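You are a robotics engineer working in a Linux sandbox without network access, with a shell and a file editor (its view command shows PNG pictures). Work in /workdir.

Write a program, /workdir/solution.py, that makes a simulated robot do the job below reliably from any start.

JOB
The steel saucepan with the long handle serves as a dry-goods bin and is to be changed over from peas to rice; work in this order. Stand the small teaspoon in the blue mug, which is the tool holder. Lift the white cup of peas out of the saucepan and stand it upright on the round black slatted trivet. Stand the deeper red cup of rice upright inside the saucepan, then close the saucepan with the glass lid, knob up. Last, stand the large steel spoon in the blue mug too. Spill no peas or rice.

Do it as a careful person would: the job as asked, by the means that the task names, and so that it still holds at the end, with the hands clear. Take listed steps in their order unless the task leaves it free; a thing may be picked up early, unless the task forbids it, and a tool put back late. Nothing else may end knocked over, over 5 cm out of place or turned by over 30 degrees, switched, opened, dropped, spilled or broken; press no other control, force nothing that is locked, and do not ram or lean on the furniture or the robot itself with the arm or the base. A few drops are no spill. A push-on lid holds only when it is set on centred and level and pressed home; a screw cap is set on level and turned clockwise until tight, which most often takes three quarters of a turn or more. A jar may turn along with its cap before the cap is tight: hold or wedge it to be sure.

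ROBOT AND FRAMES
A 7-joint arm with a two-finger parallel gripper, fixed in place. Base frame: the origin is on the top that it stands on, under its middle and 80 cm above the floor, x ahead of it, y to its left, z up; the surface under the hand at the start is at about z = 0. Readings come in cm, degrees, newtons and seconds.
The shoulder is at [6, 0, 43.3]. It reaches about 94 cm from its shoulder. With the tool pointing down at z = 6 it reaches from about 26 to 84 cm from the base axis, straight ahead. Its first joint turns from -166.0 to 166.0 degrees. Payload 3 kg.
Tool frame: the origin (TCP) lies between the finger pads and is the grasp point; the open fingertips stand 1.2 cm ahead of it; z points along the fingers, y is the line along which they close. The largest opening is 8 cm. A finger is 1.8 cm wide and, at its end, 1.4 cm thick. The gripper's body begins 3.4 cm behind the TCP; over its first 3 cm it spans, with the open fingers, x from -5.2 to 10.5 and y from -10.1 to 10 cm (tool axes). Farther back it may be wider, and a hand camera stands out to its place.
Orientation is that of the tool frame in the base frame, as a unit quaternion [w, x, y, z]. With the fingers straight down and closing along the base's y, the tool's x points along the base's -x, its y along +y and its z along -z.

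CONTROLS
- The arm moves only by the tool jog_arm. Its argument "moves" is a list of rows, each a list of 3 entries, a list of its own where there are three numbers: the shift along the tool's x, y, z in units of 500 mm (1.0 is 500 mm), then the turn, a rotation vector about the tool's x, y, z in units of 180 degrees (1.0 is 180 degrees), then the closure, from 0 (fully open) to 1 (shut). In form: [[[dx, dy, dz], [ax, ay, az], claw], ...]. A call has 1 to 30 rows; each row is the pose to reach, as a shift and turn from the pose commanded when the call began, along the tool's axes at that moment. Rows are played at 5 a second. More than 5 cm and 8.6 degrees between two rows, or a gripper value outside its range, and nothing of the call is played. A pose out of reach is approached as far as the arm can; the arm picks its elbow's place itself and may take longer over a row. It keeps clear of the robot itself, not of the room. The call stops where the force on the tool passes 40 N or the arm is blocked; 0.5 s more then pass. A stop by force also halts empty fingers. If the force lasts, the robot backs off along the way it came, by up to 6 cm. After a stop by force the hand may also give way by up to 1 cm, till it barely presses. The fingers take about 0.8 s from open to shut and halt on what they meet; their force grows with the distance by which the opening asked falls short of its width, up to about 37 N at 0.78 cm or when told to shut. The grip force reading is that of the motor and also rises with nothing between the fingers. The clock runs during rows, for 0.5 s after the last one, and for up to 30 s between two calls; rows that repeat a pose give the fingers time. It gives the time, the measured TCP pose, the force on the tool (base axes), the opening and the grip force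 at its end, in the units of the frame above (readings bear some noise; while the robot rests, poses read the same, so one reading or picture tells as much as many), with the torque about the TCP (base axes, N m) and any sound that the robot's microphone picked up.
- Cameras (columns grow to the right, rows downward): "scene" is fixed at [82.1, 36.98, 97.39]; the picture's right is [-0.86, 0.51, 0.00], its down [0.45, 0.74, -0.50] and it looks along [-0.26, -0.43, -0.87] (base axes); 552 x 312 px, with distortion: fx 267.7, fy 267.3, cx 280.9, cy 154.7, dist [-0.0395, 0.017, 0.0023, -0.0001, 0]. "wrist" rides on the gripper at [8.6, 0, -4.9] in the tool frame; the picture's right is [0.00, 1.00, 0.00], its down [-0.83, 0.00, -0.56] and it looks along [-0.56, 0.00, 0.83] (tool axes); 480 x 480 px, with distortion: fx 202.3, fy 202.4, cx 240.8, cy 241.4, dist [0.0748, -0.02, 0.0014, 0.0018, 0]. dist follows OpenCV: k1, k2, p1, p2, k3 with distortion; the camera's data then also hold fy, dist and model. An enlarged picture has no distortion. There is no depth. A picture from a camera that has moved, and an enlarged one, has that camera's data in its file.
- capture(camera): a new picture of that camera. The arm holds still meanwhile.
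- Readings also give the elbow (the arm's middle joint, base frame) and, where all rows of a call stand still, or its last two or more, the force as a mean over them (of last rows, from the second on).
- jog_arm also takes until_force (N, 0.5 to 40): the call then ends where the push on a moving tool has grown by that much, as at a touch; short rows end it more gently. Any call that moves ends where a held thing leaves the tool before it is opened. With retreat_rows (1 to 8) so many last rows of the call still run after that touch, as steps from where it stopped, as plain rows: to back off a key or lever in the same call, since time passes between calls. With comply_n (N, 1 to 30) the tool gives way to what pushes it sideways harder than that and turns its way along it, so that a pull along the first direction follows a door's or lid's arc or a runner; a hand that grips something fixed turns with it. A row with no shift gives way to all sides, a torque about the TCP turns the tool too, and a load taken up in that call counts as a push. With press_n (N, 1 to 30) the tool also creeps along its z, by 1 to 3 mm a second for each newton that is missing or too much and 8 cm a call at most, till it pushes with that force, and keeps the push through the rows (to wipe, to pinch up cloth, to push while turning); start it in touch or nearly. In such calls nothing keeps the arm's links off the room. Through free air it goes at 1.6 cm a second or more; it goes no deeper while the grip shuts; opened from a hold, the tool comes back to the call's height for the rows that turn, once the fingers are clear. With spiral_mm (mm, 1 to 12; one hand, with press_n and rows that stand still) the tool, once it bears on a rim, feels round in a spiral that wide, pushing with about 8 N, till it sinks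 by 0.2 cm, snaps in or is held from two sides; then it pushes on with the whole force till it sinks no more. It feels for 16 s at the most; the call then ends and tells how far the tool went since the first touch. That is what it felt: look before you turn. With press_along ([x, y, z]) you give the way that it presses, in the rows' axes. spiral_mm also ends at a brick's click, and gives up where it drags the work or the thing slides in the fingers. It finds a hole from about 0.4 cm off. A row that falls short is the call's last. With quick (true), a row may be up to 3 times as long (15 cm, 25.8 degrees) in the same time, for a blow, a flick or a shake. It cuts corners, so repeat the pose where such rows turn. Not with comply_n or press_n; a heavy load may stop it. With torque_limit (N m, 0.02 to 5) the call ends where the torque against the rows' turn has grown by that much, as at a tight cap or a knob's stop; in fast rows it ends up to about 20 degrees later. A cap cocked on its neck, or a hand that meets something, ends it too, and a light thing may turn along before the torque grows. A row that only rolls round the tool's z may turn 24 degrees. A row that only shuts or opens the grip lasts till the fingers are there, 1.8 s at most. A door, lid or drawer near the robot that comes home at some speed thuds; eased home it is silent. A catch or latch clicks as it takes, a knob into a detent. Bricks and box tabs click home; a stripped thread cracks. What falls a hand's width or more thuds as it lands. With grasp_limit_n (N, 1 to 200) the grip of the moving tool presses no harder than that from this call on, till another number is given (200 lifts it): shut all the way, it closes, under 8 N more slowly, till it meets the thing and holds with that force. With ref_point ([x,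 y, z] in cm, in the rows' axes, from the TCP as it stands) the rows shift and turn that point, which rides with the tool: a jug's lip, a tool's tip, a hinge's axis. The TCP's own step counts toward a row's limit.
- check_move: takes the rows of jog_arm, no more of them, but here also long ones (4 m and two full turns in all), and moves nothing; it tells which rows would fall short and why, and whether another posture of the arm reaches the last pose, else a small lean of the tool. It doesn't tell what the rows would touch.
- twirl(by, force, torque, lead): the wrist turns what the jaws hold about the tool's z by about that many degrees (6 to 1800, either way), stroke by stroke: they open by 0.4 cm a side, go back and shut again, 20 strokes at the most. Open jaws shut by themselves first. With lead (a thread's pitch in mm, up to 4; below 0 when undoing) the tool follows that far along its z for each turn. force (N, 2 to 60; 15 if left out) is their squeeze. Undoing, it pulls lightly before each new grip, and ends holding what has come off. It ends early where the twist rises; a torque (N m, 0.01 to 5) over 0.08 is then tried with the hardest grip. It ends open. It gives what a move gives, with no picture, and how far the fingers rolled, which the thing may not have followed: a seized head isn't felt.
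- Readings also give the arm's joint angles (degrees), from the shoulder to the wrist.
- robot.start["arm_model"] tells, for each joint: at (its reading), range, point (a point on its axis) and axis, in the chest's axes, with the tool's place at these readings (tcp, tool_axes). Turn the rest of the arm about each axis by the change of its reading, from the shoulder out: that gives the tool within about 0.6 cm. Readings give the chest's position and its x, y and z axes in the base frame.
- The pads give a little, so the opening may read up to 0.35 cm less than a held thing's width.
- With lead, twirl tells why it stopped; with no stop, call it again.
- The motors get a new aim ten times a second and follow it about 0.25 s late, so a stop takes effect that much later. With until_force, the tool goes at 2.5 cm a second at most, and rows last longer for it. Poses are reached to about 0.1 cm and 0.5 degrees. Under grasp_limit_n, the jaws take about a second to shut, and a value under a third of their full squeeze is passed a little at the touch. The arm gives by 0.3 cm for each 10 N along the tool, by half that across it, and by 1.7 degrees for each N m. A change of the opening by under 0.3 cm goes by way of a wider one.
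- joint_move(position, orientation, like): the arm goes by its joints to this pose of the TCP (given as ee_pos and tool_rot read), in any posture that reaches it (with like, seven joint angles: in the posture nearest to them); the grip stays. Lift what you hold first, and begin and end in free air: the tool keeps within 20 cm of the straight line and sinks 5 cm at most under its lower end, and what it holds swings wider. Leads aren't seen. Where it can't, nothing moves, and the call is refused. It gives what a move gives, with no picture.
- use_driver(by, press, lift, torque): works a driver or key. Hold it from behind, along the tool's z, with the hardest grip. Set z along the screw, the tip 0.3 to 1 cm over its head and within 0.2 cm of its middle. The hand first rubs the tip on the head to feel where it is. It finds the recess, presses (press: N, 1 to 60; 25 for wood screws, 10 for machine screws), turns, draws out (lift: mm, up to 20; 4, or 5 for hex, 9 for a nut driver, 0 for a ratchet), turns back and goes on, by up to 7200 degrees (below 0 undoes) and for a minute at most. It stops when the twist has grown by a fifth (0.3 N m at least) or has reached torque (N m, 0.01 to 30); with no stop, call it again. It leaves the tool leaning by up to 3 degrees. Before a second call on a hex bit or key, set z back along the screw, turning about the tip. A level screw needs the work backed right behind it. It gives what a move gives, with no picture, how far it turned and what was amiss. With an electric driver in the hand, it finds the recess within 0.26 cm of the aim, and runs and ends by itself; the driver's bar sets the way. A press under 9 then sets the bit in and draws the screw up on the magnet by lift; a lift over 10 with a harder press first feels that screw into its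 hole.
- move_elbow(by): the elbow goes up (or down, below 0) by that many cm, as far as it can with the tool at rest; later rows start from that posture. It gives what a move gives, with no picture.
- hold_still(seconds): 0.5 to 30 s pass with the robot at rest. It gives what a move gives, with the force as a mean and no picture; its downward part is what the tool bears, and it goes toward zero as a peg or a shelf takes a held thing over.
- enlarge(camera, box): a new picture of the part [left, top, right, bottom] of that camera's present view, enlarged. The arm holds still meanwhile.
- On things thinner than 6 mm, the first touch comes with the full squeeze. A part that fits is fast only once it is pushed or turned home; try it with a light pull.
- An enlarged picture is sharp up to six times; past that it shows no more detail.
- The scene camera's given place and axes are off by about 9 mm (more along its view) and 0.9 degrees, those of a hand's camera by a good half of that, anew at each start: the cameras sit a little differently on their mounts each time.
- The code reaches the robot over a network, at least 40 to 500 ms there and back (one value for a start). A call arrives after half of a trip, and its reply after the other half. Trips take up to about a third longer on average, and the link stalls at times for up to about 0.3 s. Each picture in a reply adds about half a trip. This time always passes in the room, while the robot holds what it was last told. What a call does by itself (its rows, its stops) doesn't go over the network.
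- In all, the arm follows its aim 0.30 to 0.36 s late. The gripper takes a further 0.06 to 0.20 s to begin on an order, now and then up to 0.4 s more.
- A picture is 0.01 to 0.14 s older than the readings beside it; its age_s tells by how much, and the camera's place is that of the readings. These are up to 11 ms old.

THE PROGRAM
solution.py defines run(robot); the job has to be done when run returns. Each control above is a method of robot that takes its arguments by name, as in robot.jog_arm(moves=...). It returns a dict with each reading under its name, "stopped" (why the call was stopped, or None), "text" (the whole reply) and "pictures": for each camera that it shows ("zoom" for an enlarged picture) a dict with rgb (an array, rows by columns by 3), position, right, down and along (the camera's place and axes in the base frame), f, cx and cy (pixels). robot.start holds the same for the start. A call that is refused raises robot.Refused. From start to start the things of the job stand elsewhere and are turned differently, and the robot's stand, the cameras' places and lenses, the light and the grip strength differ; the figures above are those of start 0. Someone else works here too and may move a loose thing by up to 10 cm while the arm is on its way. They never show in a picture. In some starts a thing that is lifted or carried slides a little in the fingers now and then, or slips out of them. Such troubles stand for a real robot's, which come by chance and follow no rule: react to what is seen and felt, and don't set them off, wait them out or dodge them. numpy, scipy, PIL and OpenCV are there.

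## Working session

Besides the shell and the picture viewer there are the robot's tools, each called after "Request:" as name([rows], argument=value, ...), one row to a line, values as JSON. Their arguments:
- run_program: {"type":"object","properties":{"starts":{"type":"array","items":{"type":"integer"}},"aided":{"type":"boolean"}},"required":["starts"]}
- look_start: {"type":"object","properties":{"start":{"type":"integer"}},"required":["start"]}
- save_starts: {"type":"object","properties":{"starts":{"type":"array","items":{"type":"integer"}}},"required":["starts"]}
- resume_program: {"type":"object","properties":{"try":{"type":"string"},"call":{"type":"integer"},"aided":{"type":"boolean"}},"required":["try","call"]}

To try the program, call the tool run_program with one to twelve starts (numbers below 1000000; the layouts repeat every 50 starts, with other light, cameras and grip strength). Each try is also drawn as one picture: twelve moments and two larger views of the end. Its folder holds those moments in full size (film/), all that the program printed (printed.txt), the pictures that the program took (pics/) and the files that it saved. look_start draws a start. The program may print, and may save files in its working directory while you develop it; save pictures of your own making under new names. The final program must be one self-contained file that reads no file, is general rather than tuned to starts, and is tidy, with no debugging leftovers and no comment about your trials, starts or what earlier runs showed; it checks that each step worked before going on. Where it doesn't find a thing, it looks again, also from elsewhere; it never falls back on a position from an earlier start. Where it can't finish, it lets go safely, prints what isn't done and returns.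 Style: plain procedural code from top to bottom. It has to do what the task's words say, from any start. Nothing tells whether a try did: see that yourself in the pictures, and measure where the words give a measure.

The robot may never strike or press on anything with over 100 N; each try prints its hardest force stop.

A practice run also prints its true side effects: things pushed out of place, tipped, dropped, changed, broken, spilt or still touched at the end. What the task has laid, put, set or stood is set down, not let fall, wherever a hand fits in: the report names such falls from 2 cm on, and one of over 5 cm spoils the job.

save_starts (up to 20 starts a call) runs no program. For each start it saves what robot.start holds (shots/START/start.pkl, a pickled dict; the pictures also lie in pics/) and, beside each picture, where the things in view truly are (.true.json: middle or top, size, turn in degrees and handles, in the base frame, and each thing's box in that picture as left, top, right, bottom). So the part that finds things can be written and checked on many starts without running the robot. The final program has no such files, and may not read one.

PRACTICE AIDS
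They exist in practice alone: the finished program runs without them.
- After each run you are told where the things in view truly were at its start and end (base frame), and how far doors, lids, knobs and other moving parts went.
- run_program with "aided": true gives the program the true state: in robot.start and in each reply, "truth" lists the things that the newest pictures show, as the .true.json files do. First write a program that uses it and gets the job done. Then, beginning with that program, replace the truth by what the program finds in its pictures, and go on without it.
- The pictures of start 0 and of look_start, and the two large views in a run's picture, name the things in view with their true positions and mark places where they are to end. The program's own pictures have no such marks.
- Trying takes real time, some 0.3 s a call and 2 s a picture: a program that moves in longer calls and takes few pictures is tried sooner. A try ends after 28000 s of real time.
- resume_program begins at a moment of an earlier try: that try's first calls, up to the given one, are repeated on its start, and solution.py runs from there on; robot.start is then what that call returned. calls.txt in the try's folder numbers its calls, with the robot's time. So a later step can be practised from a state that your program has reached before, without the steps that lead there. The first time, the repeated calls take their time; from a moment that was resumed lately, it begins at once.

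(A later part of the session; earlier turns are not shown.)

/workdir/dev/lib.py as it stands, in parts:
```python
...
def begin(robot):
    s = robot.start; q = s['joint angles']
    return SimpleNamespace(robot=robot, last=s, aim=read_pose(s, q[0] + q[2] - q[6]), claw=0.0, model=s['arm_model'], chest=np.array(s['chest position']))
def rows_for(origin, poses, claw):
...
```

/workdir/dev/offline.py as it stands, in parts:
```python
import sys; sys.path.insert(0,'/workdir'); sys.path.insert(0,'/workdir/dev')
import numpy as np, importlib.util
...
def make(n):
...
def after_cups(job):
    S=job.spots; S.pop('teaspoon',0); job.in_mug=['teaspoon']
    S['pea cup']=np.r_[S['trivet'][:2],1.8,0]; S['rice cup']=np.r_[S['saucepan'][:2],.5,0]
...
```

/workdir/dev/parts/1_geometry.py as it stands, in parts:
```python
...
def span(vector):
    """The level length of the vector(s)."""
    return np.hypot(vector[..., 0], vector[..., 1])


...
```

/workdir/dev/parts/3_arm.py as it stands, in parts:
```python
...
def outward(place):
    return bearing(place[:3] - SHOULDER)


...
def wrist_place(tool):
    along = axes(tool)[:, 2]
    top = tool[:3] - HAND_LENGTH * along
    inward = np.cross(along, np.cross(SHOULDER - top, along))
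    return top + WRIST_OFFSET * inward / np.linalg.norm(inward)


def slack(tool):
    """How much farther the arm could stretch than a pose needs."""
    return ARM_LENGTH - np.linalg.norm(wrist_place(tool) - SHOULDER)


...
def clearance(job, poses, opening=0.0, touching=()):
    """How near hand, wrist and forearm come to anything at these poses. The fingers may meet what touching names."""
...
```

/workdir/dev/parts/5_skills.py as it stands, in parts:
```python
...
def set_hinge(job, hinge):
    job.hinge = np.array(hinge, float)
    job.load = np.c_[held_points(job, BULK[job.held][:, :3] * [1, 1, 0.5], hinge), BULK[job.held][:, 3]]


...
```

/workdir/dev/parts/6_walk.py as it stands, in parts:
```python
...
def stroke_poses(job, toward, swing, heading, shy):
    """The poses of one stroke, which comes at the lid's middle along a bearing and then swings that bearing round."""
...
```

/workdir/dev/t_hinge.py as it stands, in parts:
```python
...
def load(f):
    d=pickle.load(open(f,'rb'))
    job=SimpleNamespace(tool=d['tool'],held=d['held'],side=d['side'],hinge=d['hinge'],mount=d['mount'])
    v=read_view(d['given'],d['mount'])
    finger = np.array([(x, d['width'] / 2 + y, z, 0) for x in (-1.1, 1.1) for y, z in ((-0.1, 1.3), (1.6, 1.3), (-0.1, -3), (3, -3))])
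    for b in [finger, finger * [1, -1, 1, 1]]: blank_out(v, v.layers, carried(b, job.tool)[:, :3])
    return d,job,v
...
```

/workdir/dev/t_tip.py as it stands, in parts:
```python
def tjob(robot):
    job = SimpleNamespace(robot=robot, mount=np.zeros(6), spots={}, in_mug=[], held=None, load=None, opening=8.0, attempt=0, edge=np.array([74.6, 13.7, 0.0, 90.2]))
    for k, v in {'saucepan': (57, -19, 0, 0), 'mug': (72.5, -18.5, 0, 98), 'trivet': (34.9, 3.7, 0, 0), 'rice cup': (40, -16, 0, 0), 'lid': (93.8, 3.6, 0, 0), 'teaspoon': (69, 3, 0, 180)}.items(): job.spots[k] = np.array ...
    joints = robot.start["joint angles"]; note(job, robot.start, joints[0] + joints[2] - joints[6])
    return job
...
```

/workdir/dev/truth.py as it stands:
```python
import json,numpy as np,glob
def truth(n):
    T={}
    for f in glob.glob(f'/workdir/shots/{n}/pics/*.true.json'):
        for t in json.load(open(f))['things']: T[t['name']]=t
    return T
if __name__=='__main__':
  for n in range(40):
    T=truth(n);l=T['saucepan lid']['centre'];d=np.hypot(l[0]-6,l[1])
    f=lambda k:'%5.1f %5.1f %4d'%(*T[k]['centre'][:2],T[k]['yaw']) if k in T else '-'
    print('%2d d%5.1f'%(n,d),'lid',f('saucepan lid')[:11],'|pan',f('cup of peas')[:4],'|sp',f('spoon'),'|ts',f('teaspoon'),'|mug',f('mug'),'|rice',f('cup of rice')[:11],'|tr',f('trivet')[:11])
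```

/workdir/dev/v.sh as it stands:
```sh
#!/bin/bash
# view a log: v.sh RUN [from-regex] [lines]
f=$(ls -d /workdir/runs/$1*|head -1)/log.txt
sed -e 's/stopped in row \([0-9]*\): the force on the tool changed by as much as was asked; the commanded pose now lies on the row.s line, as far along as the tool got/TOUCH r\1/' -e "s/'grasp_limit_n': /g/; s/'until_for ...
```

Request:
run_program(starts=[5,11,13,15,16,17,18,21,22,24,25,26], aided=true)

```text
start 5: the program ran to its end; ended at 1378 s after 702 calls; force stops 1, the hardest at 40 N; side effects: none; picture: runs/056_start5/film.png
truly, at the start (base frame, cm): teaspoon middle [84.1, 4.9, 0.7], turned 88.0 degrees; mug middle [85.0, -22.8, 4.8], turned -90.0 degrees; cup of peas middle [67.0, -19.0, 4.3], turned 180.0 degrees; trivet middle [33.8, -7.7, 0.9], turned -8.0 degrees; cup of rice middle [49.4, -26.3, 4.3], turned 153.0 degrees; saucepan middle [67.0, -27.4, 4.9], turned -90.0 degrees; saucepan lid middle [115.3, 2.8, 2.9], turned 55.0 degrees; spoon middle [69.7, -0.1, 0.9], turned 180.0 degrees; quail egg middle [27.2, -40.8, 18.1], turned -32.0 degrees; quail egg middle [29.7, -42.7, 18.5], turned -31.0 degrees; aluminium pot middle [25.0, -41.5, 18.4], turned 180.0 degrees; quail egg middle [24.4, -41.9, 17.7], turned 29.0 degrees; quail egg middle [27.0, -43.7, 17.5], turned -151.0 degrees; skimmer middle [16.3, -38.5, 24.2], turned 149.0 degrees; quail egg middle [26.8, -45.9, 20.0], turned 25.0 degrees; left burner knob middle [25.0, -18.9, 5.1], turned to 0.0 degrees (shut 0.0, open 160.0)
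truly, at the end (base frame, cm): teaspoon middle [82.4, -20.3, 7.4], turned -17.0 degrees; mug middle [85.0, -22.8, 4.8], turned -90.0 degrees; cup of peas middle [33.9, -7.6, 5.6], turned -180.0 degrees; trivet middle [33.8, -7.7, 0.9], turned -8.0 degrees; cup of rice middle [66.9, -19.2, 4.8], turned 163.0 degrees; saucepan middle [66.9, -27.3, 4.9], turned -91.0 degrees; saucepan lid middle [109.9, -1.4, 2.9], turned 89.0 degrees; spoon middle [57.8, 6.5, 0.9], turned 179.0 degrees; left burner knob middle [25.0, -18.9, 5.1], turned to 0.0 degrees (shut 0.0, open 160.0)
truly, parts that move: left burner knob turns from 0 (shut) to 160 (open) degrees: 0 at the start, 0 to 0 on the way, 0 at the end
Trouble: the large spoon slipped out of the fingers.
Trouble: the large spoon slipped out of the fingers.
Trouble: the hand finds no way to the large spoon.
Trouble: the large spoon slipped out of the fingers.
Trouble: the large spoon slipped out of the fingers.
Trouble: the hand finds no way to the large spoon.
Trouble: the large spoon slipped out of the fingers.
Trouble: the fingers get no hold on the large spoon.
Trouble: the fingers get no hold on the large spoon.
Trouble: the fingers get no hold on the large spoon.
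Trouble: the fingers get no hold on the large spoon.
Trouble: the arm was held up (stopped in row 8: the arm was blocked; the commanded pose is now the measured one).
Trouble: the arm was held up (stopped in row 9: the arm was blocked (forearm on something outside); the commanded pose is now the measured one).
Trouble: the arm was held up (stopped in row 8: the arm was blocked; the commanded pose is now the measured one).
Not done: lid onto the saucepan, large spoon into the mug.

start 11: the program ran to its end; ended at 440 s after 222 calls; force stops 0; side effects: none; picture: runs/056_start11/film.png
truly, at the start (base frame, cm): teaspoon middle [65.8, -1.1, 0.7], turned -92.0 degrees; mug middle [65.0, -22.8, 4.8], turned -90.0 degrees; cup of peas middle [47.0, -19.0, 4.3], turned 180.0 degrees; trivet middle [30.0, 3.0, 0.9], turned 180.0 degrees; cup of rice middle [31.0, -13.0, 4.3], turned 180.0 degrees; saucepan middle [47.0, -27.3, 4.9], turned -90.0 degrees; saucepan lid middle [87.5, 4.6, 2.9], turned 129.0 degrees; spoon middle [49.7, 0.0, 0.9], turned -180.0 degrees
truly, at the end (base frame, cm): teaspoon middle [62.5, -20.0, 7.4], turned -20.0 degrees; mug middle [65.0, -22.8, 4.8], turned -90.0 degrees; cup of peas middle [30.1, 3.1, 5.6], turned 165.0 degrees; trivet middle [30.0, 3.0, 0.9], turned 180.0 degrees; cup of rice middle [47.0, -18.9, 4.8], turned -169.0 degrees; saucepan middle [47.0, -27.3, 4.9], turned -90.0 degrees; saucepan lid middle [46.9, -18.9, 12.0], turned 117.0 degrees; spoon middle [62.7, -20.2, 9.6], turned -21.0 degrees; garlic bulb middle [78.0, -21.0, 4.4], turned -160.0 degrees; mortar middle [65.0, -38.0, 4.3], turned 180.0 degrees; carrot middle [88.0, -31.0, 3.4], turned -172.0 degrees; wooden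 board middle [88.0, -25.0, 0.9], turned -178.0 degrees; peeled quail egg middle [78.8, -43.3, 1.7], turned 0.0 degrees; steel bowl middle [55.0, -52.0, 4.3], turned 180.0 degrees; peeled quail egg middle [78.8, -46.7, 1.7], turned -17.0 degrees; peeled quail egg middle [83.2, -43.3, 1.7], turned -162.0 degrees
truly, parts that move: left pot cupboard door turns from 0 (shut) to 108 (open) degrees: 0 at the start, 0 to 0 on the way, 0 at the end; left burner knob turns from 0 (shut) to 160 (open) degrees: 0 at the start, 0 to 0 on the way, 0 at the end; right pot cupboard door turns from 0 (shut) to 108 (open) degrees: 0 at the start, 0 to 0 on the way, 0 at the end
Trouble: the teaspoon slipped out of the fingers.

start 13: the program ran to its end; ended at 420 s after 204 calls; force stops 0; side effects: none; picture: runs/056_start13/film.png
truly, at the start (base frame, cm): teaspoon middle [79.3, 5.7, 0.7], turned 79.0 degrees; mug middle [75.0, -22.8, 4.8], turned -90.0 degrees; cup of peas middle [57.0, -19.0, 4.3], turned 180.0 degrees; trivet middle [26.2, 2.5, 0.9], turned -90.0 degrees; cup of rice middle [41.7, -33.6, 4.3], turned 179.0 degrees; saucepan middle [57.0, -27.3, 4.9], turned -90.0 degrees; saucepan lid middle [96.5, 4.0, 2.9], turned -19.0 degrees; spoon middle [56.9, 3.4, 0.9], turned -50.0 degrees
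truly, at the end (base frame, cm): teaspoon middle [77.1, -21.9, 7.2], turned 161.0 degrees; mug middle [75.0, -22.8, 4.8], turned -90.0 degrees; cup of peas middle [26.3, 2.5, 5.6], turned 135.0 degrees; trivet middle [26.2, 2.5, 0.9], turned -90.0 degrees; cup of rice middle [56.9, -18.9, 4.8], turned -152.0 degrees; saucepan middle [57.0, -27.3, 4.9], turned -90.0 degrees; saucepan lid middle [56.7, -19.0, 12.0], turned -33.0 degrees; spoon middle [77.8, -21.3, 8.3], turned 163.0 degrees; garlic bulb middle [88.0, -21.0, 4.4], turned -160.0 degrees; mortar middle [75.0, -38.0, 4.3], turned 180.0 degrees; carrot middle [98.0, -31.0, 3.4], turned -172.0 degrees; wooden board middle [98.0, -25.0, 0.9], turned -178.0 degrees; peeled quail egg middle [88.8, -43.3, 1.7], turned 0.0 degrees; steel bowl middle [65.0, -52.0, 4.3], turned 180.0 degrees; peeled quail egg middle [88.8, -46.8, 1.7], turned -17.0 degrees; peeled quail egg middle [93.2, -43.3, 1.7], turned -162.0 degrees
truly, parts that move: left pot cupboard door turns from 0 (shut) to 108 (open) degrees: 0 at the start, 0 to 0 on the way, 0 at the end; left burner knob turns from 0 (shut) to 160 (open) degrees: 0 at the start, 0 to 0 on the way, 0 at the end; top counter unit drawer slides from 0 (shut) to 475 (open) mm: 0 at the start, 0 to 0 on the way, 0 at the end; right pot cupboard door turns from 0 (shut) to 108 (open) degrees: 0 at the start, 0 to 0 on the way, 0 at the end
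Trouble: the large spoon does not go down onto the mug's floor.

start 15: the program ran to its end; ended at 854 s after 671 calls; force stops 0; side effects: none; picture: runs/056_start15/film.png
truly, at the start (base frame, cm): teaspoon middle [54.9, 0.2, 0.7], turned -4.0 degrees; mug middle [64.0, -19.5, 4.8], turned 83.0 degrees; cup of peas middle [47.0, -19.0, 4.3], turned 180.0 degrees; trivet middle [26.8, 6.0, 0.9], turned 91.0 degrees; cup of rice middle [29.4, -23.8, 4.3], turned -30.0 degrees; saucepan middle [47.0, -27.3, 4.9], turned -90.0 degrees; saucepan lid middle [85.4, 3.1, 2.9], turned -76.0 degrees; spoon middle [56.6, 9.0, 0.9], turned -7.0 degrees
truly, at the end (base frame, cm): teaspoon middle [61.7, -19.8, 7.3], turned -34.0 degrees; mug middle [64.0, -19.6, 4.8], turned 83.0 degrees; cup of peas middle [27.0, 6.0, 5.6], turned 150.0 degrees; trivet middle [26.8, 6.0, 0.9], turned 91.0 degrees; cup of rice middle [46.9, -19.1, 4.8], turned -16.0 degrees; saucepan middle [47.0, -27.3, 4.9], turned -90.0 degrees; saucepan lid middle [46.9, -18.9, 12.0], turned -75.0 degrees; spoon middle [61.5, -20.8, 8.5], turned -17.0 degrees; mortar middle [65.0, -38.0, 4.3], turned 180.0 degrees; garlic bulb middle [78.0, -21.0, 4.4], turned -160.0 degrees; carrot middle [88.0, -31.0, 3.4], turned -172.0 degrees; wooden board middle [88.0, -25.0, 0.9], turned -178.0 degrees; peeled quail egg middle [78.8, -43.3, 1.7], turned 0.0 degrees; steel bowl middle [55.0, -52.0, 4.3], turned 180.0 degrees; peeled quail egg middle [78.8, -46.7, 1.7], turned -17.0 degrees; peeled quail egg middle [83.2, -43.3, 1.7], turned -162.0 degrees
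truly, parts that move: left burner knob turns from 0 (shut) to 160 (open) degrees: 0 at the start, 0 to 0 on the way, 0 at the end
Trouble: the teaspoon has moved.
Trouble: the teaspoon slipped out of the fingers.
Trouble: the hand finds no way to the teaspoon.
Trouble: the teaspoon is not to be seen.
Trouble: the teaspoon is not to be seen.
Trouble: the teaspoon is not to be seen.
Trouble: the teaspoon is not to be seen.
Trouble: the teaspoon does not go down onto the mug's floor.

start 16: the program ran to its end; ended at 386 s after 203 calls; force stops 0; side effects: none; picture: runs/056_start16/film.png
truly, at the start (base frame, cm): teaspoon middle [65.9, 4.9, 0.7], turned -11.0 degrees; mug middle [80.0, -22.8, 4.8], turned -90.0 degrees; cup of peas middle [62.0, -19.0, 4.3], turned 180.0 degrees; trivet middle [41.6, 3.0, 0.9], turned 24.0 degrees; cup of rice middle [46.5, -16.4, 4.3], turned -7.0 degrees; saucepan middle [62.0, -27.3, 4.9], turned -90.0 degrees; saucepan lid middle [94.4, 1.0, 2.9], turned -18.0 degrees; spoon middle [70.6, -3.6, 0.9], turned -12.0 degrees
truly, at the end (base frame, cm): teaspoon middle [77.3, -20.3, 7.4], turned -16.0 degrees; mug middle [80.0, -22.8, 4.8], turned -90.0 degrees; cup of peas middle [41.7, 3.0, 5.6], turned 179.0 degrees; trivet middle [41.6, 3.0, 0.9], turned 24.0 degrees; cup of rice middle [61.9, -19.0, 4.8], turned -7.0 degrees; saucepan middle [62.0, -27.3, 4.9], turned -90.0 degrees; saucepan lid middle [62.0, -19.1, 12.0], turned -18.0 degrees; spoon middle [77.7, -20.4, 9.5], turned -16.0 degrees; garlic bulb middle [93.0, -21.0, 4.4], turned -160.0 degrees; mortar middle [80.0, -38.0, 4.3], turned 180.0 degrees; carrot middle [103.0, -31.0, 3.4], turned -172.0 degrees; wooden board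 middle [103.0, -25.0, 0.9], turned -178.0 degrees; peeled quail egg middle [93.8, -43.3, 1.7], turned 0.0 degrees; steel bowl middle [70.0, -52.0, 4.3], turned 180.0 degrees; peeled quail egg middle [93.8, -46.8, 1.7], turned -17.0 degrees; peeled quail egg middle [98.2, -43.3, 1.7], turned -162.0 degrees
truly, parts that move: left burner knob turns from 0 (shut) to 160 (open) degrees: 0 at the start, 0 to 0 on the way, 0 at the end

start 17: the program ran to its end; ended at 459 s after 241 calls; force stops 0; side effects: none; picture: runs/056_start17/film.png
truly, at the start (base frame, cm): teaspoon middle [56.6, 11.9, 0.7], turned 9.0 degrees; mug middle [63.4, -18.3, 4.8], turned -93.0 degrees; cup of peas middle [47.0, -19.0, 4.3], turned 180.0 degrees; trivet middle [25.7, 5.3, 0.9], turned 109.0 degrees; cup of rice middle [30.5, -24.8, 4.3], turned 115.0 degrees; saucepan middle [47.0, -27.3, 4.9], turned -90.0 degrees; saucepan lid middle [85.2, 1.5, 2.9], turned -12.0 degrees; spoon middle [49.7, -0.1, 0.9], turned 180.0 degrees
truly, at the end (base frame, cm): teaspoon middle [61.4, -14.6, 7.5], turned -47.0 degrees; mug middle [63.4, -18.3, 4.8], turned -93.0 degrees; cup of peas middle [25.7, 5.2, 5.6], turned 45.0 degrees; trivet middle [25.7, 5.3, 0.9], turned 109.0 degrees; cup of rice middle [47.0, -18.8, 4.8], turned 131.0 degrees; saucepan middle [47.0, -27.3, 4.9], turned -90.0 degrees; saucepan lid middle [47.0, -19.0, 12.0], turned -27.0 degrees; spoon middle [61.0, -15.3, 9.1], turned -18.0 degrees; garlic bulb middle [78.0, -21.0, 4.4], turned -160.0 degrees; mortar middle [65.0, -38.0, 4.3], turned 180.0 degrees; carrot middle [88.0, -31.0, 3.4], turned -172.0 degrees; wooden board middle [88.0, -25.0, 0.9], turned -178.0 degrees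; peeled quail egg middle [78.8, -43.3, 1.7], turned 0.0 degrees; steel bowl middle [55.0, -52.0, 4.3], turned 180.0 degrees
truly, parts that move: right pot cupboard door turns from 0 (shut) to 108 (open) degrees: 0 at the start, 0 to 0 on the way, 0 at the end; left burner knob turns from 0 (shut) to 160 (open) degrees: 0 at the start, 0 to 0 on the way, 0 at the end; left pot cupboard door turns from 0 (shut) to 108 (open) degrees: 0 at the start, 0 to 0 on the way, 0 at the end
Trouble: the fingers get no hold on the large spoon.

start 18: the program ran to its end; ended at 380 s after 1716 calls; force stops 0; side effects: none; picture: runs/056_start18/film.png
truly, at the start (base frame, cm): teaspoon middle [78.6, 8.7, 0.7], turned -167.0 degrees; mug middle [85.0, -22.8, 4.8], turned -90.0 degrees; cup of peas middle [67.0, -19.0, 4.3], turned 180.0 degrees; trivet middle [29.4, 4.8, 0.9], turned -137.0 degrees; cup of rice middle [51.0, -13.0, 4.3], turned 180.0 degrees; saucepan middle [67.0, -27.4, 4.9], turned -90.0 degrees; saucepan lid middle [104.8, 4.8, 2.9], turned 101.0 degrees; spoon middle [70.4, -2.6, 0.9], turned -21.0 degrees; left burner knob middle [25.0, -18.9, 5.1], turned to 0.0 degrees (shut 0.0, open 160.0); aluminium pot middle [25.0, -41.5, 18.4], turned 180.0 degrees; skimmer middle [16.3, -38.5, 24.2], turned 149.0 degrees; quail egg middle [26.8, -45.9, 20.0], turned 25.0 degrees; quail egg middle [24.6, -44.6, 19.0], turned -111.0 degrees
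truly, at the end (base frame, cm): mug middle [85.0, -22.8, 4.8], turned -90.0 degrees; cup of peas middle [29.4, 4.9, 5.6], turned 165.0 degrees; trivet middle [29.4, 4.8, 0.9], turned -137.0 degrees; cup of rice middle [51.0, -13.0, 4.3], turned 180.0 degrees; saucepan middle [67.0, -27.3, 4.9], turned -90.0 degrees; saucepan lid middle [104.8, 4.8, 2.9], turned 101.0 degrees; spoon middle [70.4, -2.6, 0.9], turned -21.0 degrees; left burner knob middle [25.0, -18.9, 5.1], turned to 0.0 degrees (shut 0.0, open 160.0); top counter unit drawer middle [5.5, -11.0, -11.6], slid to 0.0 (shut 0.0, open 47.5)
truly, parts that move: left burner knob turns from 0 (shut) to 160 (open) degrees: 0 at the start, 0 to 0 on the way, 0 at the end; left pot cupboard door turns from 0 (shut) to 108 (open) degrees: 0 at the start, 0 to 0 on the way, 0 at the end; right pot cupboard door turns from 0 (shut) to 108 (open) degrees: 0 at the start, 0 to 0 on the way, 0 at the end; top counter unit drawer slides from 0 (shut) to 475 (open) mm: 0 at the start, 0 to 0 on the way, 0 at the end
Trouble: the rice cup is not to be seen.
Trouble: the rice cup is not to be seen.
Trouble: the rice cup is not to be seen.
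Trouble: the rice cup is not to be seen.
Trouble: the rice cup is not to be seen.
Trouble: the rice cup is not to be seen.
Trouble: the rice cup is not to be seen.
Trouble: the rice cup is not to be seen.
Trouble: the rice cup is not to be seen.
Trouble: the rice cup is not to be seen.
Trouble: the rice cup is not to be seen.
Trouble: the rice cup is not to be seen.
Trouble: the rice cup is not to be seen.
Trouble: the rice cup is not to be seen.
Not done: rice cup into the saucepan, lid onto the saucepan, large spoon into the mug.

start 21: the program ran to its end; ended at 1123 s after 567 calls; force stops 0; side effects: pea cup tipped; cup of peas was let fall 4 cm into its place; picture: runs/056_start21/film.png
truly, at the start (base frame, cm): teaspoon middle [69.0, 3.0, 0.7], turned 180.0 degrees; mug middle [72.3, -16.6, 4.8], turned 98.0 degrees; cup of peas middle [57.0, -19.0, 4.3], turned 180.0 degrees; trivet middle [34.9, 3.7, 0.9], turned 96.0 degrees; cup of rice middle [40.4, -16.1, 4.3], turned -43.0 degrees; saucepan middle [57.0, -27.3, 4.9], turned -90.0 degrees; saucepan lid middle [93.8, 3.6, 2.9], turned 144.0 degrees; spoon middle [64.3, 9.8, 0.9], turned 176.0 degrees; aluminium pot middle [15.0, -41.5, 18.4], turned 180.0 degrees; quail egg middle [16.8, -45.9, 20.0], turned 25.0 degrees; left burner knob middle [15.0, -18.9, 5.1], turned to 0.0 degrees (shut 0.0, open 160.0); skimmer middle [6.3, -38.5, 24.2], turned 149.0 degrees; quail egg middle [12.8, -46.3, 20.3], turned -171.0 degrees
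truly, at the end (base frame, cm): teaspoon middle [69.9, -17.8, 7.4], turned -16.0 degrees; mug middle [72.3, -16.6, 4.8], turned 98.0 degrees; cup of peas middle [55.5, -17.9, 4.6], turned -160.0 degrees; trivet middle [34.9, 3.7, 0.9], turned 96.0 degrees; cup of rice middle [40.4, -16.1, 4.3], turned -43.0 degrees; saucepan middle [57.0, -27.3, 4.9], turned -90.0 degrees; saucepan lid middle [93.8, 3.6, 2.9], turned 144.0 degrees; spoon middle [64.3, 9.8, 0.9], turned 176.0 degrees
truly, parts that move: left burner knob turns from 0 (shut) to 160 (open) degrees: 0 at the start, 0 to 0 on the way, 0 at the end; left pot cupboard door turns from 0 (shut) to 108 (open) degrees: 0 at the start, 0 to 0 on the way, 0 at the end; right pot cupboard door turns from 0 (shut) to 108 (open) degrees: 0 at the start, 0 to 0 on the way, 0 at the end
Trouble: the pea cup slipped out of the fingers.
Trouble: something is in the hand's way.
Trouble: something is in the hand's way.
Trouble: the hand finds no way to the pea cup.
Trouble: the hand finds no way to the pea cup.
Trouble: the pea cup is not to be seen.
Trouble: the pea cup is not to be seen.
Trouble: the hand finds no way to the pea cup.
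Trouble: the hand finds no way to the pea cup.
Trouble: the hand finds no way to the pea cup.
Trouble: the hand finds no way to the pea cup.
Trouble: the hand finds no way to the pea cup.
Trouble: the hand finds no way to the pea cup.
Trouble: the hand finds no way to the pea cup.
Not done: pea cup onto the trivet, rice cup into the saucepan, lid onto the saucepan, large spoon into the mug.

start 22: the program ran to its end; ended at 677 s after 305 calls; force stops 0; side effects: none; picture: runs/056_start22/film.png
truly, at the start (base frame, cm): teaspoon middle [65.3, 9.7, 0.7], turned -142.0 degrees; mug middle [80.0, -22.8, 4.8], turned -90.0 degrees; cup of peas middle [62.0, -19.0, 4.3], turned 180.0 degrees; trivet middle [24.9, 5.4, 0.9], turned 11.0 degrees; cup of rice middle [46.0, -26.0, 4.3], turned 162.0 degrees; saucepan middle [62.0, -27.3, 4.9], turned -90.0 degrees; saucepan lid middle [107.6, 1.8, 2.9], turned 1.0 degrees; spoon middle [82.4, -4.4, 0.9], turned 163.0 degrees
truly, at the end (base frame, cm): teaspoon middle [77.2, -20.3, 7.5], turned -17.0 degrees; mug middle [80.0, -22.8, 4.8], turned -90.0 degrees; cup of peas middle [25.1, 5.4, 5.6], turned 135.0 degrees; trivet middle [24.9, 5.4, 0.9], turned 11.0 degrees; cup of rice middle [61.9, -19.1, 4.8], turned 177.0 degrees; saucepan middle [62.0, -27.3, 4.9], turned -90.0 degrees; saucepan lid middle [61.8, -19.2, 12.0], turned 82.0 degrees; spoon middle [77.7, -20.5, 9.6], turned -16.0 degrees; garlic bulb middle [93.0, -21.0, 4.4], turned -160.0 degrees; mortar middle [80.0, -38.0, 4.3], turned 180.0 degrees; carrot middle [103.0, -31.0, 3.4], turned -172.0 degrees; wooden board middle [103.0, -25.0, 0.9], turned -178.0 degrees; peeled quail egg middle [93.8, -43.3,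 1.7], turned 0.0 degrees; steel bowl middle [70.0, -52.0, 4.3], turned 180.0 degrees; peeled quail egg middle [93.8, -46.8, 1.7], turned -17.0 degrees; peeled quail egg middle [98.2, -43.3, 1.7], turned -162.0 degrees
truly, parts that move: left burner knob turns from 0 (shut) to 160 (open) degrees: 0 at the start, 0 to 0 on the way, 0 at the end; left pot cupboard door turns from 0 (shut) to 108 (open) degrees: 0 at the start, 0 to 0 on the way, 0 at the end

start 24: the program ran to its end; ended at 402 s after 195 calls; force stops 0; side effects: none; picture: runs/056_start24/film.png
truly, at the start (base frame, cm): teaspoon middle [55.7, 7.4, 0.7], turned 176.0 degrees; mug middle [63.6, -22.0, 4.8], turned 97.0 degrees; cup of peas middle [47.0, -19.0, 4.3], turned 180.0 degrees; trivet middle [24.1, 5.0, 0.9], turned 83.0 degrees; cup of rice middle [30.1, -31.4, 4.3], turned -54.0 degrees; saucepan middle [47.0, -27.3, 4.9], turned -90.0 degrees; saucepan lid middle [89.2, 3.8, 2.9], turned -50.0 degrees; spoon middle [50.8, -2.5, 0.9], turned 24.0 degrees
truly, at the end (base frame, cm): teaspoon middle [61.6, -22.1, 7.4], turned -39.0 degrees; mug middle [63.6, -22.0, 4.8], turned 97.0 degrees; cup of peas middle [24.3, 4.9, 5.6], turned 120.0 degrees; trivet middle [24.1, 5.0, 0.9], turned 83.0 degrees; cup of rice middle [47.1, -18.9, 4.8], turned -39.0 degrees; saucepan middle [47.0, -27.3, 4.9], turned -90.0 degrees; saucepan lid middle [46.8, -19.0, 12.0], turned -65.0 degrees; spoon middle [61.2, -22.8, 9.2], turned -22.0 degrees; mortar middle [65.0, -38.0, 4.3], turned 180.0 degrees; garlic bulb middle [78.0, -21.0, 4.4], turned -160.0 degrees; carrot middle [88.0, -31.0, 3.4], turned -172.0 degrees; peeled quail egg middle [78.8, -43.3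, 1.7], turned 0.0 degrees; steel bowl middle [55.0, -52.0, 4.3], turned 180.0 degrees; wooden board middle [88.0, -25.0, 0.9], turned -178.0 degrees; peeled quail egg middle [78.8, -46.7, 1.7], turned -17.0 degrees; peeled quail egg middle [83.2, -43.3, 1.7], turned -162.0 degrees
truly, parts that move: right pot cupboard door turns from 0 (shut) to 108 (open) degrees: 0 at the start, 0 to 0 on the way, 0 at the end; left pot cupboard door turns from 0 (shut) to 108 (open) degrees: 0 at the start, 0 to 0 on the way, 0 at the end; left burner knob turns from 0 (shut) to 160 (open) degrees: 0 at the start, 0 to 0 on the way, 0 at the end

start 25: the program ran to its end; ended at 695 s after 326 calls; force stops 0; side effects: rice cup tipped; saucepan was pushed out of place; picture: runs/056_start25/film.png
truly, at the start (base frame, cm): teaspoon middle [64.8, 53.9, 0.7], turned 61.0 degrees; mug middle [67.3, 36.1, 4.8], turned -134.0 degrees; cup of peas middle [53.7, 26.9, 4.3], turned -135.0 degrees; trivet middle [21.7, 29.2, 0.9], turned 33.0 degrees; cup of rice middle [38.2, 19.8, 4.3], turned -135.0 degrees; saucepan middle [59.6, 21.0, 4.9], turned -45.0 degrees; saucepan lid middle [76.4, 76.9, 2.9], turned 119.0 degrees; spoon middle [39.0, 42.4, 0.9], turned 140.0 degrees; quail egg middle [44.1, -16.2, 18.5], turned 14.0 degrees; quail egg middle [41.0, -16.7, 18.1], turned 13.0 degrees; quail egg middle [44.3, -20.5, 20.0], turned 70.0 degrees; aluminium pot middle [40.0, -18.7, 18.4], turned -135.0 degrees; quail egg middle [45.9, -19.1, 18.0], turned -6.0 degrees; quail egg middle [43.0, -18.8, 17.5], turned -105.0 degrees; quail egg middle [41.9, -21.1, 19.0], turned -66.0 degrees; quail egg middle [39.8, -19.5, 17.7], turned 74.0 degrees
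truly, at the end (base frame, cm): teaspoon middle [67.0, 35.5, 7.4], turned 53.0 degrees; mug middle [67.8, 36.1, 4.8], turned -128.0 degrees; cup of peas middle [21.8, 29.3, 5.6], turned -135.0 degrees; trivet middle [21.7, 29.2, 0.9], turned 33.0 degrees; cup of rice middle [57.4, 26.0, 4.7], turned -136.0 degrees; saucepan middle [64.3, 26.2, 5.4], turned -11.0 degrees; saucepan lid middle [55.8, 27.6, 12.1], turned 171.0 degrees; spoon middle [66.3, 36.1, 9.4], turned 31.0 degrees; mortar middle [79.9, 26.2, 4.3], turned -135.0 degrees; garlic bulb middle [77.1, 47.4, 4.4], turned -115.0 degrees; carrot middle [91.2, 47.4, 3.4], turned -127.0 degrees; wooden board middle [87.0, 51.6, 0.9], turned -133.0 degrees; peeled quail egg middle [93.4, 32.2, 1.7], turned 45.0 degrees; steel bowl middle [82.7, 9.2, 4.3], turned -135.0 degrees; peeled quail egg middle [95.8, 29.8, 1.7], turned 28.0 degrees; peeled quail egg middle [96.5, 35.3, 1.7], turned -117.0 degrees
truly, parts that move: left burner knob turns from 0 (shut) to 160 (open) degrees: 0 at the start, 0 to 0 on the way, 0 at the end; left pot cupboard door turns from 0 (shut) to 108 (open) degrees: 0 at the start, 0 to 0 on the way, 0 at the end

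start 26: the program ran to its end; ended at 381 s after 217 calls; force stops 0; side effects: none; picture: runs/056_start26/film.png
truly, at the start (base frame, cm): teaspoon middle [50.7, 8.1, 0.7], turned 10.0 degrees; mug middle [71.3, -22.6, 4.8], turned 91.0 degrees; cup of peas middle [57.0, -19.0, 4.3], turned 180.0 degrees; trivet middle [25.9, 3.4, 0.9], turned -23.0 degrees; cup of rice middle [39.3, -23.2, 4.3], turned -23.0 degrees; saucepan middle [57.0, -27.3, 4.9], turned -90.0 degrees; saucepan lid middle [91.7, -1.3, 2.9], turned 6.0 degrees; spoon middle [72.2, 2.4, 0.9], turned 74.0 degrees; aluminium pot middle [15.0, -41.5, 18.4], turned -180.0 degrees; left burner knob middle [15.0, -18.9, 5.1], turned to 0.0 degrees (shut 0.0, open 160.0); quail egg middle [12.9, -46.3, 20.3], turned -171.0 degrees; burner cap middle [15.0, -41.5, 10.8], turned 180.0 degrees; pan support middle [13.7, -41.5, 11.0], turned 180.0 degrees; skimmer middle [6.3, -38.5, 24.2], turned 149.0 degrees; pestle middle [45.0, -55.0, 1.9], turned -180.0 degrees
truly, at the end (base frame, cm): teaspoon middle [68.9, -23.2, 7.4], turned -21.0 degrees; mug middle [71.3, -22.6, 4.8], turned 91.0 degrees; cup of peas middle [26.1, 3.4, 5.6], turned 135.0 degrees; trivet middle [25.9, 3.4, 0.9], turned -23.0 degrees; cup of rice middle [57.2, -19.0, 4.8], turned -7.0 degrees; saucepan middle [57.0, -27.3, 4.9], turned -90.0 degrees; saucepan lid middle [57.0, -19.2, 12.0], turned -38.0 degrees; spoon middle [69.0, -23.5, 9.6], turned -21.0 degrees; mortar middle [75.0, -38.0, 4.3], turned 180.0 degrees; garlic bulb middle [88.0, -21.0, 4.4], turned -160.0 degrees; steel bowl middle [65.0, -52.0, 4.3], turned 180.0 degrees; carrot middle [98.0, -31.0, 3.4], turned -172.0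 degrees; peeled quail egg middle [88.8, -43.3, 1.7], turned 0.0 degrees; wooden board middle [98.0, -25.0, 0.9], turned -178.0 degrees; peeled quail egg middle [88.8, -46.7, 1.7], turned -17.0 degrees; peeled quail egg middle [93.2, -43.3, 1.7], turned -162.0 degrees
truly, parts that move: left burner knob turns from 0 (shut) to 160 (open) degrees: 0 at the start, 0 to 0 on the way, 0 at the end
Trouble: the teaspoon does not go down onto the mug's floor.
Trouble: something is in the hand's way.
```

```bash
cd /workdir; grep -n "saucepan(\[" runs/056_start25/log.txt | cut -c1-330 | head -20
```

```text
1:1 survey  [43.91, -4.0, 43.02] F [0.2, 0.4, -0.6] w 7.99      teaspoon([64.8,53.9,0.7],61.0,0) mug([67.3,36.1,4.8],-134.0,0) cupofpeas([53.7,26.9,4.3],-135.0,0) trivet([21.7,29.2,0.9],33.0,0) cupofrice([38.2,19.8,4.3],-135.0,0) saucepan([59.6,21.0,4.9],-45.0,0) saucepanlid([76.4,76.9,2.9],119.0,0) spoon([39.0,42.4,0.9],140.0,0
163:136 walk_lid<fetch_lid  [63.21, 59.61, 5.47] F [-0.7, 0.5, -0.8] w 3.85 f27.7     teaspoon([67.0,35.5,7.4],54.0,107) mug([67.8,36.1,4.8],-128.0,0) cupofrice([57.5,26.2,4.7],-131.0,68) saucepan([64.4,26.2,5.4],-11.0,2) spoon([67.8,63.5,3.5],-139.0,33)
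```

View /workdir/runs/056_start25/film.png

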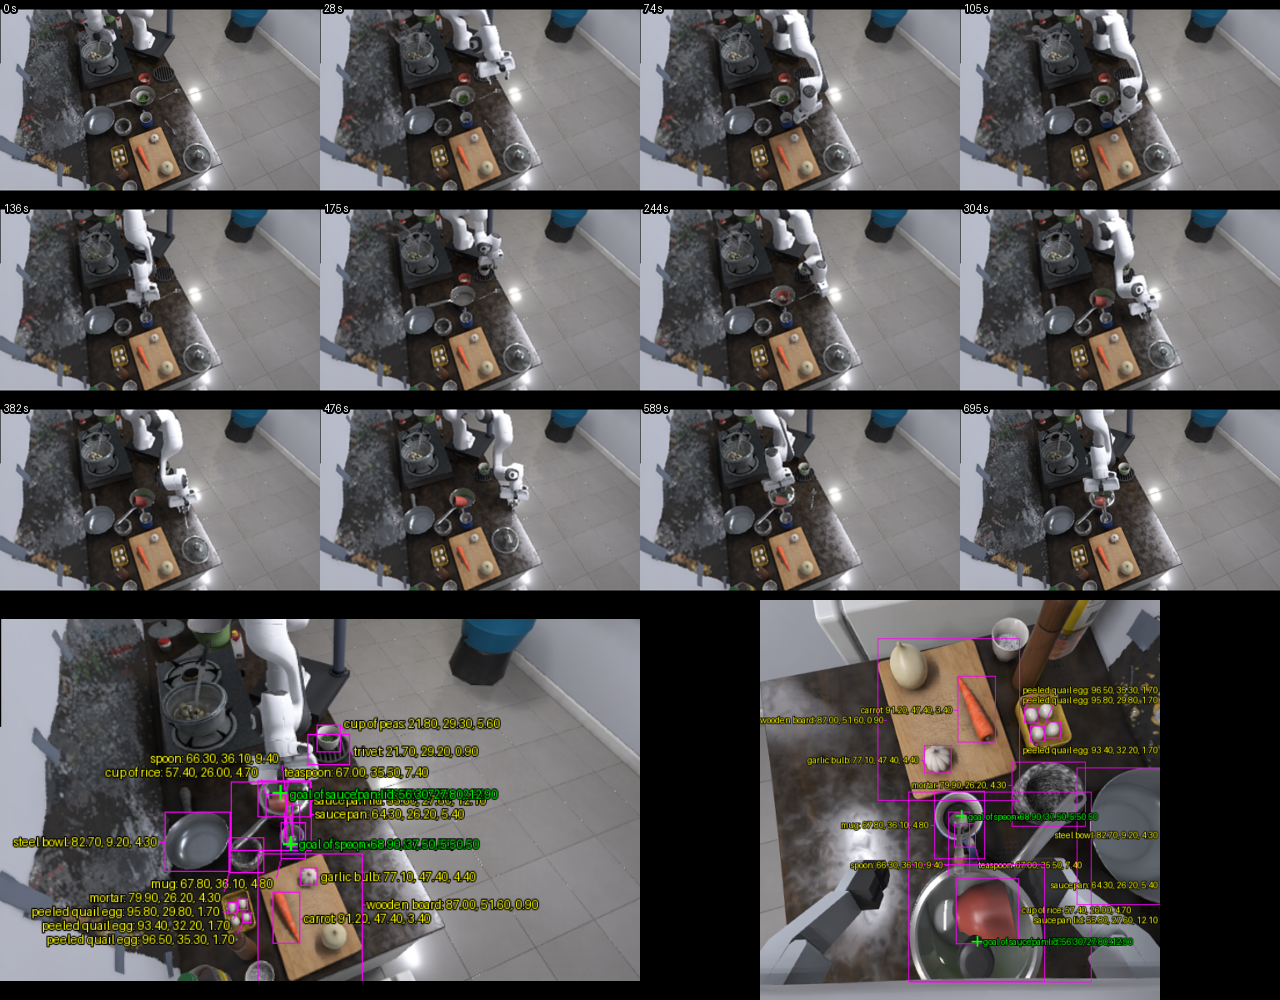

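```bash
cd /workdir; dev/v.sh 056_start25 "^12[0-9] " 28 330; grep -E "^ *(13[3-7])[ .:]" runs/056_start25/calls.txt | cut -c1-600; ls runs/056_start25/film
```

```text
120 take_spoon<walk_lid [34.0,46.52,14.22] F [-0.3,-0.3,0.7] w 3.89 f27.3 
121 take_spoon<walk_lid [33.99,46.5,16.28] F [0.1,0.3,-1.4] w 3.89 f27.2 spoon([36.2,44.4,10.7],137.0,60)
 * plan_wait_at_lid [[54.0,60.0,7.0,217.7,-45.0,-0.0]] 0.4s
123 travel<line_up [53.03,59.32,19.26] F [0.0,0.0,0.0] w 3.89 f27.3 spoon([58.1,62.5,17.2],-148.0,17)
124 travel<line_up [54.05,59.92,12.05] F [0.1,0.0,-0.7] w 3.89 f27.9 spoon([59.0,63.5,10.2],-144.0,15)
125 move_elbow
 * search ('lid',[76.28,76.96,0.0,0.0],0.62) 0.1s
 * plan_wait_at_lid [[54.1,59.9,7.0,217.6,-45.0,0.0]] 0.5s
128 travel<line_up [54.09,59.86,12.02] F [0.9,-1.0,-0.8] w 3.89 f26.9 
129 walk_lid<fetch_lid [54.14,59.84,6.98] F [-0.5,-0.3,-0.4] w 3.89 f27.4 spoon([59.1,63.4,5.2],-144.0,15)
130 grip<walk_lid {g1} [54.13,59.84,6.97] F [0.4,-0.2,-0.4] w 3.92 f2.7 spoon([58.8,63.2,4.3],-144.0,23)
131 walk_lid<fetch_lid [54.08,59.94,7.07] F [0.6,-0.6,-1.0] w 3.92 f2.9 
132 grip<walk_lid {g200} [54.07,59.93,7.03] F [0.1,-0.1,0.2] w 3.85 f26.8 
 * measure_resting_spoon (True,[-67.95,15.98,-1.5]) 0.0s
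 * search ('lid',[76.28,76.94,0.0,0.0],0.65) 0.1s
 * plan_stroke (30,-28,-5,array([72.9,79.2, 0. ])) 5.1s
135 walk_lid<fetch_lid [63.33,56.47,8.79] F [0.3,0.3,0.5] w 3.85 f26.8 spoon([67.7,60.2,6.1],-139.0,23)
136 walk_lid<fetch_lid [63.21,59.61,5.47] F [-0.7,0.5,-0.8] w 3.85 f27.7 teaspoon([67.0,35.5,7.4],54.0,107) mug([67.8,36.1,4.8],-128.0,0) cupofrice([57.5,26.2,4.7],-131.0,68) saucepan([64.4,26.2,5.4],-11.0,2) spoon([67.8,63.5,3.5],-139.0,33)
137 walk_lid<fetch_lid [63.29,59.53,5.39] F [0.4,-1.2,-1.0] w 3.85 f27.5 spoon([67.9,63.4,3.4],-139.0,40)
138 walk_lid<fetch_lid [56.1,62.99,5.41] F [0.5,0.3,-0.6] w 3.85 f26.6 saucepanlid([73.1,79.0,2.9],92.0,0) spoon([60.7,66.9,3.5],-139.0,25)
139 walk_lid<fetch_lid [54.56,60.54,5.64] F [0.9,0.3,-0.4] w 3.85 f27.4 spoon([59.1,64.5,3.6],-139.0,17)
140 grip<walk_lid {g1} [54.57,60.55,5.65] F [0.1,-0.1,-0.2] w 3.93 f3.0 
141 walk_lid<fetch_lid [54.26,60.08,6.78] F [-0.5,1.0,-0.6] w 3.93 f2.9 spoon([58.7,63.9,4.2],-139.0,22)
142 grip<walk_lid {g200} [54.27,60.09,6.77] F [-0.9,0.4,-0.5] w 3.9 f27.7 
 * measure_resting_spoon (True,[-66.02,15.76,-1.75]) 0.0s
 * search ('lid',[73.0,78.96,0.0,0.0],0.66) 0.2s
 * plan_stroke (-50,28,-10,array([74.4,75.2, 0. ])) 1.4s
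145 walk_lid<fetch_lid [50.48,70.69,8.94] F [0.5,0.1,-0.2] w 3.9 f27.6 spoon([55.1,74.2,6.4],-142.0,22)
133 283.8 s capture
134 286.2 s check_move
135 288.6 s jog_arm
136 293.5 s jog_arm
137 295.3 s jog_arm
00_0s.png
01_28s.png
02_74s.png
03_105s.png
04_136s.png
05_175s.png
06_244s.png
07_304s.png
08_382s.png
09_476s.png
10_589s.png
11_695s.png
```

```bash
cd /workdir; cat dev/t_tip.py | head -40; cat > /tmp/a.py <<'E'
import sys; sys.path.insert(0,'/workdir/dev')
from offline import *
job=make(25); after_cups(job); job.held='large spoon'; job.side=-1; set_hinge(job,[-67.95,15.98,-1.5])
a=outward(job.spots['lid'])
for p in stroke_poses(job,a+30,-28,a-5,0):
    w=wrist_place(p); print(np.round(p,1),np.round(w,1),round(slack(p),1),round(clearance(job,[p],4),2), round(span(w-job.spots['saucepan'][:3]),1))
import pickle; s=pickle.load(open('shots/25/start.pkl','rb')); 
for k,v in s['arm_model'].items(): print(k,v)
print(s['joint angles'],s['elbow'])
E
python3 /tmp/a.py
```

```text
def tjob(robot):
    job = SimpleNamespace(robot=robot, mount=np.zeros(6), spots={}, in_mug=[], held=None, load=None, opening=8.0, attempt=0, edge=np.array([74.6, 13.7, 0.0, 90.2]))
    for k, v in {'saucepan': (57, -19, 0, 0), 'mug': (72.5, -18.5, 0, 98), 'trivet': (34.9, 3.7, 0, 0), 'rice cup': (40, -16, 0, 0), 'lid': (93.8, 3.6, 0, 0), 'teaspoon': (69, 3, 0, 180)}.items(): job.spots[k] = np.array(v, float)
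    joints = robot.start["joint angles"]; note(job, robot.start, joints[0] + joints[2] - joints[6])
    return job
def st(job, tag):
    t = TRUE('spoon'); c = (np.array(t[0]) - job.tool[:3]) @ axes(job.tool)
    print(f"{tag}:w{job.reply['grip_width']} r{np.hypot(c[0], c[2]):.2f} t{t[2]}", end='|')
def locate(job, name):
    jog(job); t = TRUE('spoon'); job.spots[name] = np.array([*t[0][:2], 0, t[1]])
def run(robot):
    robot = _Spy(robot); job = tjob(robot); name = 'large spoon'
    go(job, shifted(job.tool, (43 - job.tool[2]) * UP)); go(job, pose([55, 0, 40], 180)); locate(job, name)
    for p, force, up in [(16.6, 4, 0), (16.6, 4, .5), (16.6, 4, .8), (16.9, 4, 0.5), (16.6, 4, 1.0), (16.2, 4, .8), (16.9, 4, .8)]:
        print(); print(p, up, end=': ')
        try:
            hold = ((-1,), p, -62)
            hover, low = line_up(job, name, plan_pinch, name, hold)
            job.opening = FINGERS_TOGETHER; go(job, hover, rest=3, grasp_limit_n=FULL_GRIP)
            lower(job, shifted(low, 2.3 * UP - (p - BOWL_MIDDLE) * unit(job.spots[name][3])))
            touch(job, shifted(job.tool, (low[2] - job.tool[2]) * UP), 3)
            go(job, shifted(job.tool, 0.6 * UP), step=0.2)
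            job.opening = 5.0; jog(job, shifted(low, (job.tool[2] - low[2]) * UP), rest=2)
            touch(job, shifted(low, -0.6 * UP), 2)
            if up: go(job, shifted(job.tool, up * UP))
            grip(job, force); jog(job, rest=5); st(job, 'g')
            job.held, job.side = name, -1; set_hinge(job, [-62, p, 0])
            go(job, shifted(job.tool, (hanging_depth(job, job.hinge) - FINGERTIP) * UP), step=0.8, rest=3); st(job, 'up')
            grip(job)
            go(job, shifted(job.tool, 2 * UP))
            rest = wedge_pose(job, np.array([81., 9, 0]), 0, 0, 20)
            travel(job, shifted(rest, 5 * UP)); go(job, rest, step=1)
            for k in range(3):
                grip(job, 1); go(job, rest, rest=2); grip(job); st(job, 's')
            lay_down(job, hold)
        except Trouble as e:
            print('TROUBLE', e, end=''); job.held = None; back_off(job); locate(job, name)
[ 63.4  56.5   6.3 222.5 -45.    0. ] [48.6 41.8 14.8] 5.8 0.78 15.8
[ 63.3  57.2   5.6 222.5 -45.    0. ] [48.7 42.4 14. ] 5.0 1.38 16.3
[ 63.8  59.2   5.6 222.5 -45.    0. ] [49.3 44.2 14. ] 3.5 2.79 17.9
[ 63.5  59.4   5.5 234.6 -42.9  18.4] [49.3 44.5 14.6] 3.4 2.83 18.2
[ 63.3  59.6   5.4 247.  -36.4  36. ] [49.  45.3 15.1] 3.4 0.24 19.0
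[ 60.7  60.4   5.4 247.  -36.4  36. ] [46.6 46.  15.4] 4.5 0.24 20.3
[ 58.2  61.6   5.4 247.  -36.4  36. ] [44.4 47.1 15.7] 5.1 0.24 22.3
[ 56.1  63.1   5.4 247.  -36.4  36. ] [42.6 48.6 16. ] 5.2 0.24 24.4
[ 56.3  63.    5.5 234.6 -42.9  18.4] [43.4 47.4 15.4] 5.4 2.83 23.0
[ 56.4  62.7   5.6 222.5 -45.    0. ] [43.7 46.5 14.4] 5.5 4.29 22.0
[ 54.6  60.6   5.6 222.5 -45.    0. ] [41.9 44.2 14.5] 8.0 4.29 21.0
[ 54.5  60.1   6.8 222.5 -45.    0. ] [41.7 43.8 15.7] 9.0 5.55 20.8
at [-6.01, -26.4, 0.06, 152.18, 0.03, 54.22, -5.98]
range [[-164.0, 164.0], [-99.0, 99.0], [-164.0, 164.0], [6.0, 174.0], [-164.0, 164.0], [-33.0, 179.0], [-209.0, 119.0]]
point [[6.0, 0.0, 0.0], [6.0, 0.0, 0.0], [-7.97, 1.47, 28.31], [-0.62, 0.71, 31.98], [35.16, -3.03, 16.22], [35.16, -3.03, 16.22], [43.91, -3.95, 5.52]]
axis [[0.0, 0.0, 1.0], [0.1046, 0.9945, 0.0], [-0.4422, 0.0465, 0.8957], [0.1037, 0.9946, -0.0005], [0.8069, -0.0844, -0.5847], [0.104, 0.9946, 0.0], [0.0, 0.0, -1.0]]
slides [False, False, False, False, False, False, False]
tcp [43.91, -3.95, -4.48]
tool_axes [[-1.0, -0.0002, 0.0], [-0.0002, 1.0, 0.0], [0.0, 0.0, -1.0]]
[-6.0, -26.4, 0.1, 152.2, 0.0, 54.2, -6.0] [-0.6, 0.8, 75.32]
```

```bash
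cd /workdir; python3 - <<'E'
from PIL import Image
ims=[Image.open(f'runs/056_start25/film/{n}.png') for n in ('07_304s','08_382s','09_476s')]
print(ims[0].size)
W,H=ims[0].size
out=Image.new('RGB',(1500,600))
for i,im in enumerate(ims):
    c=im.crop((int(W*.35),0,int(W*.72),int(H*.79))).resize((500,600),Image.LANCZOS); out.paste(c,(500*i,0))
out.save('/tmp/o.png')
E
```

```text
(640, 400)
```

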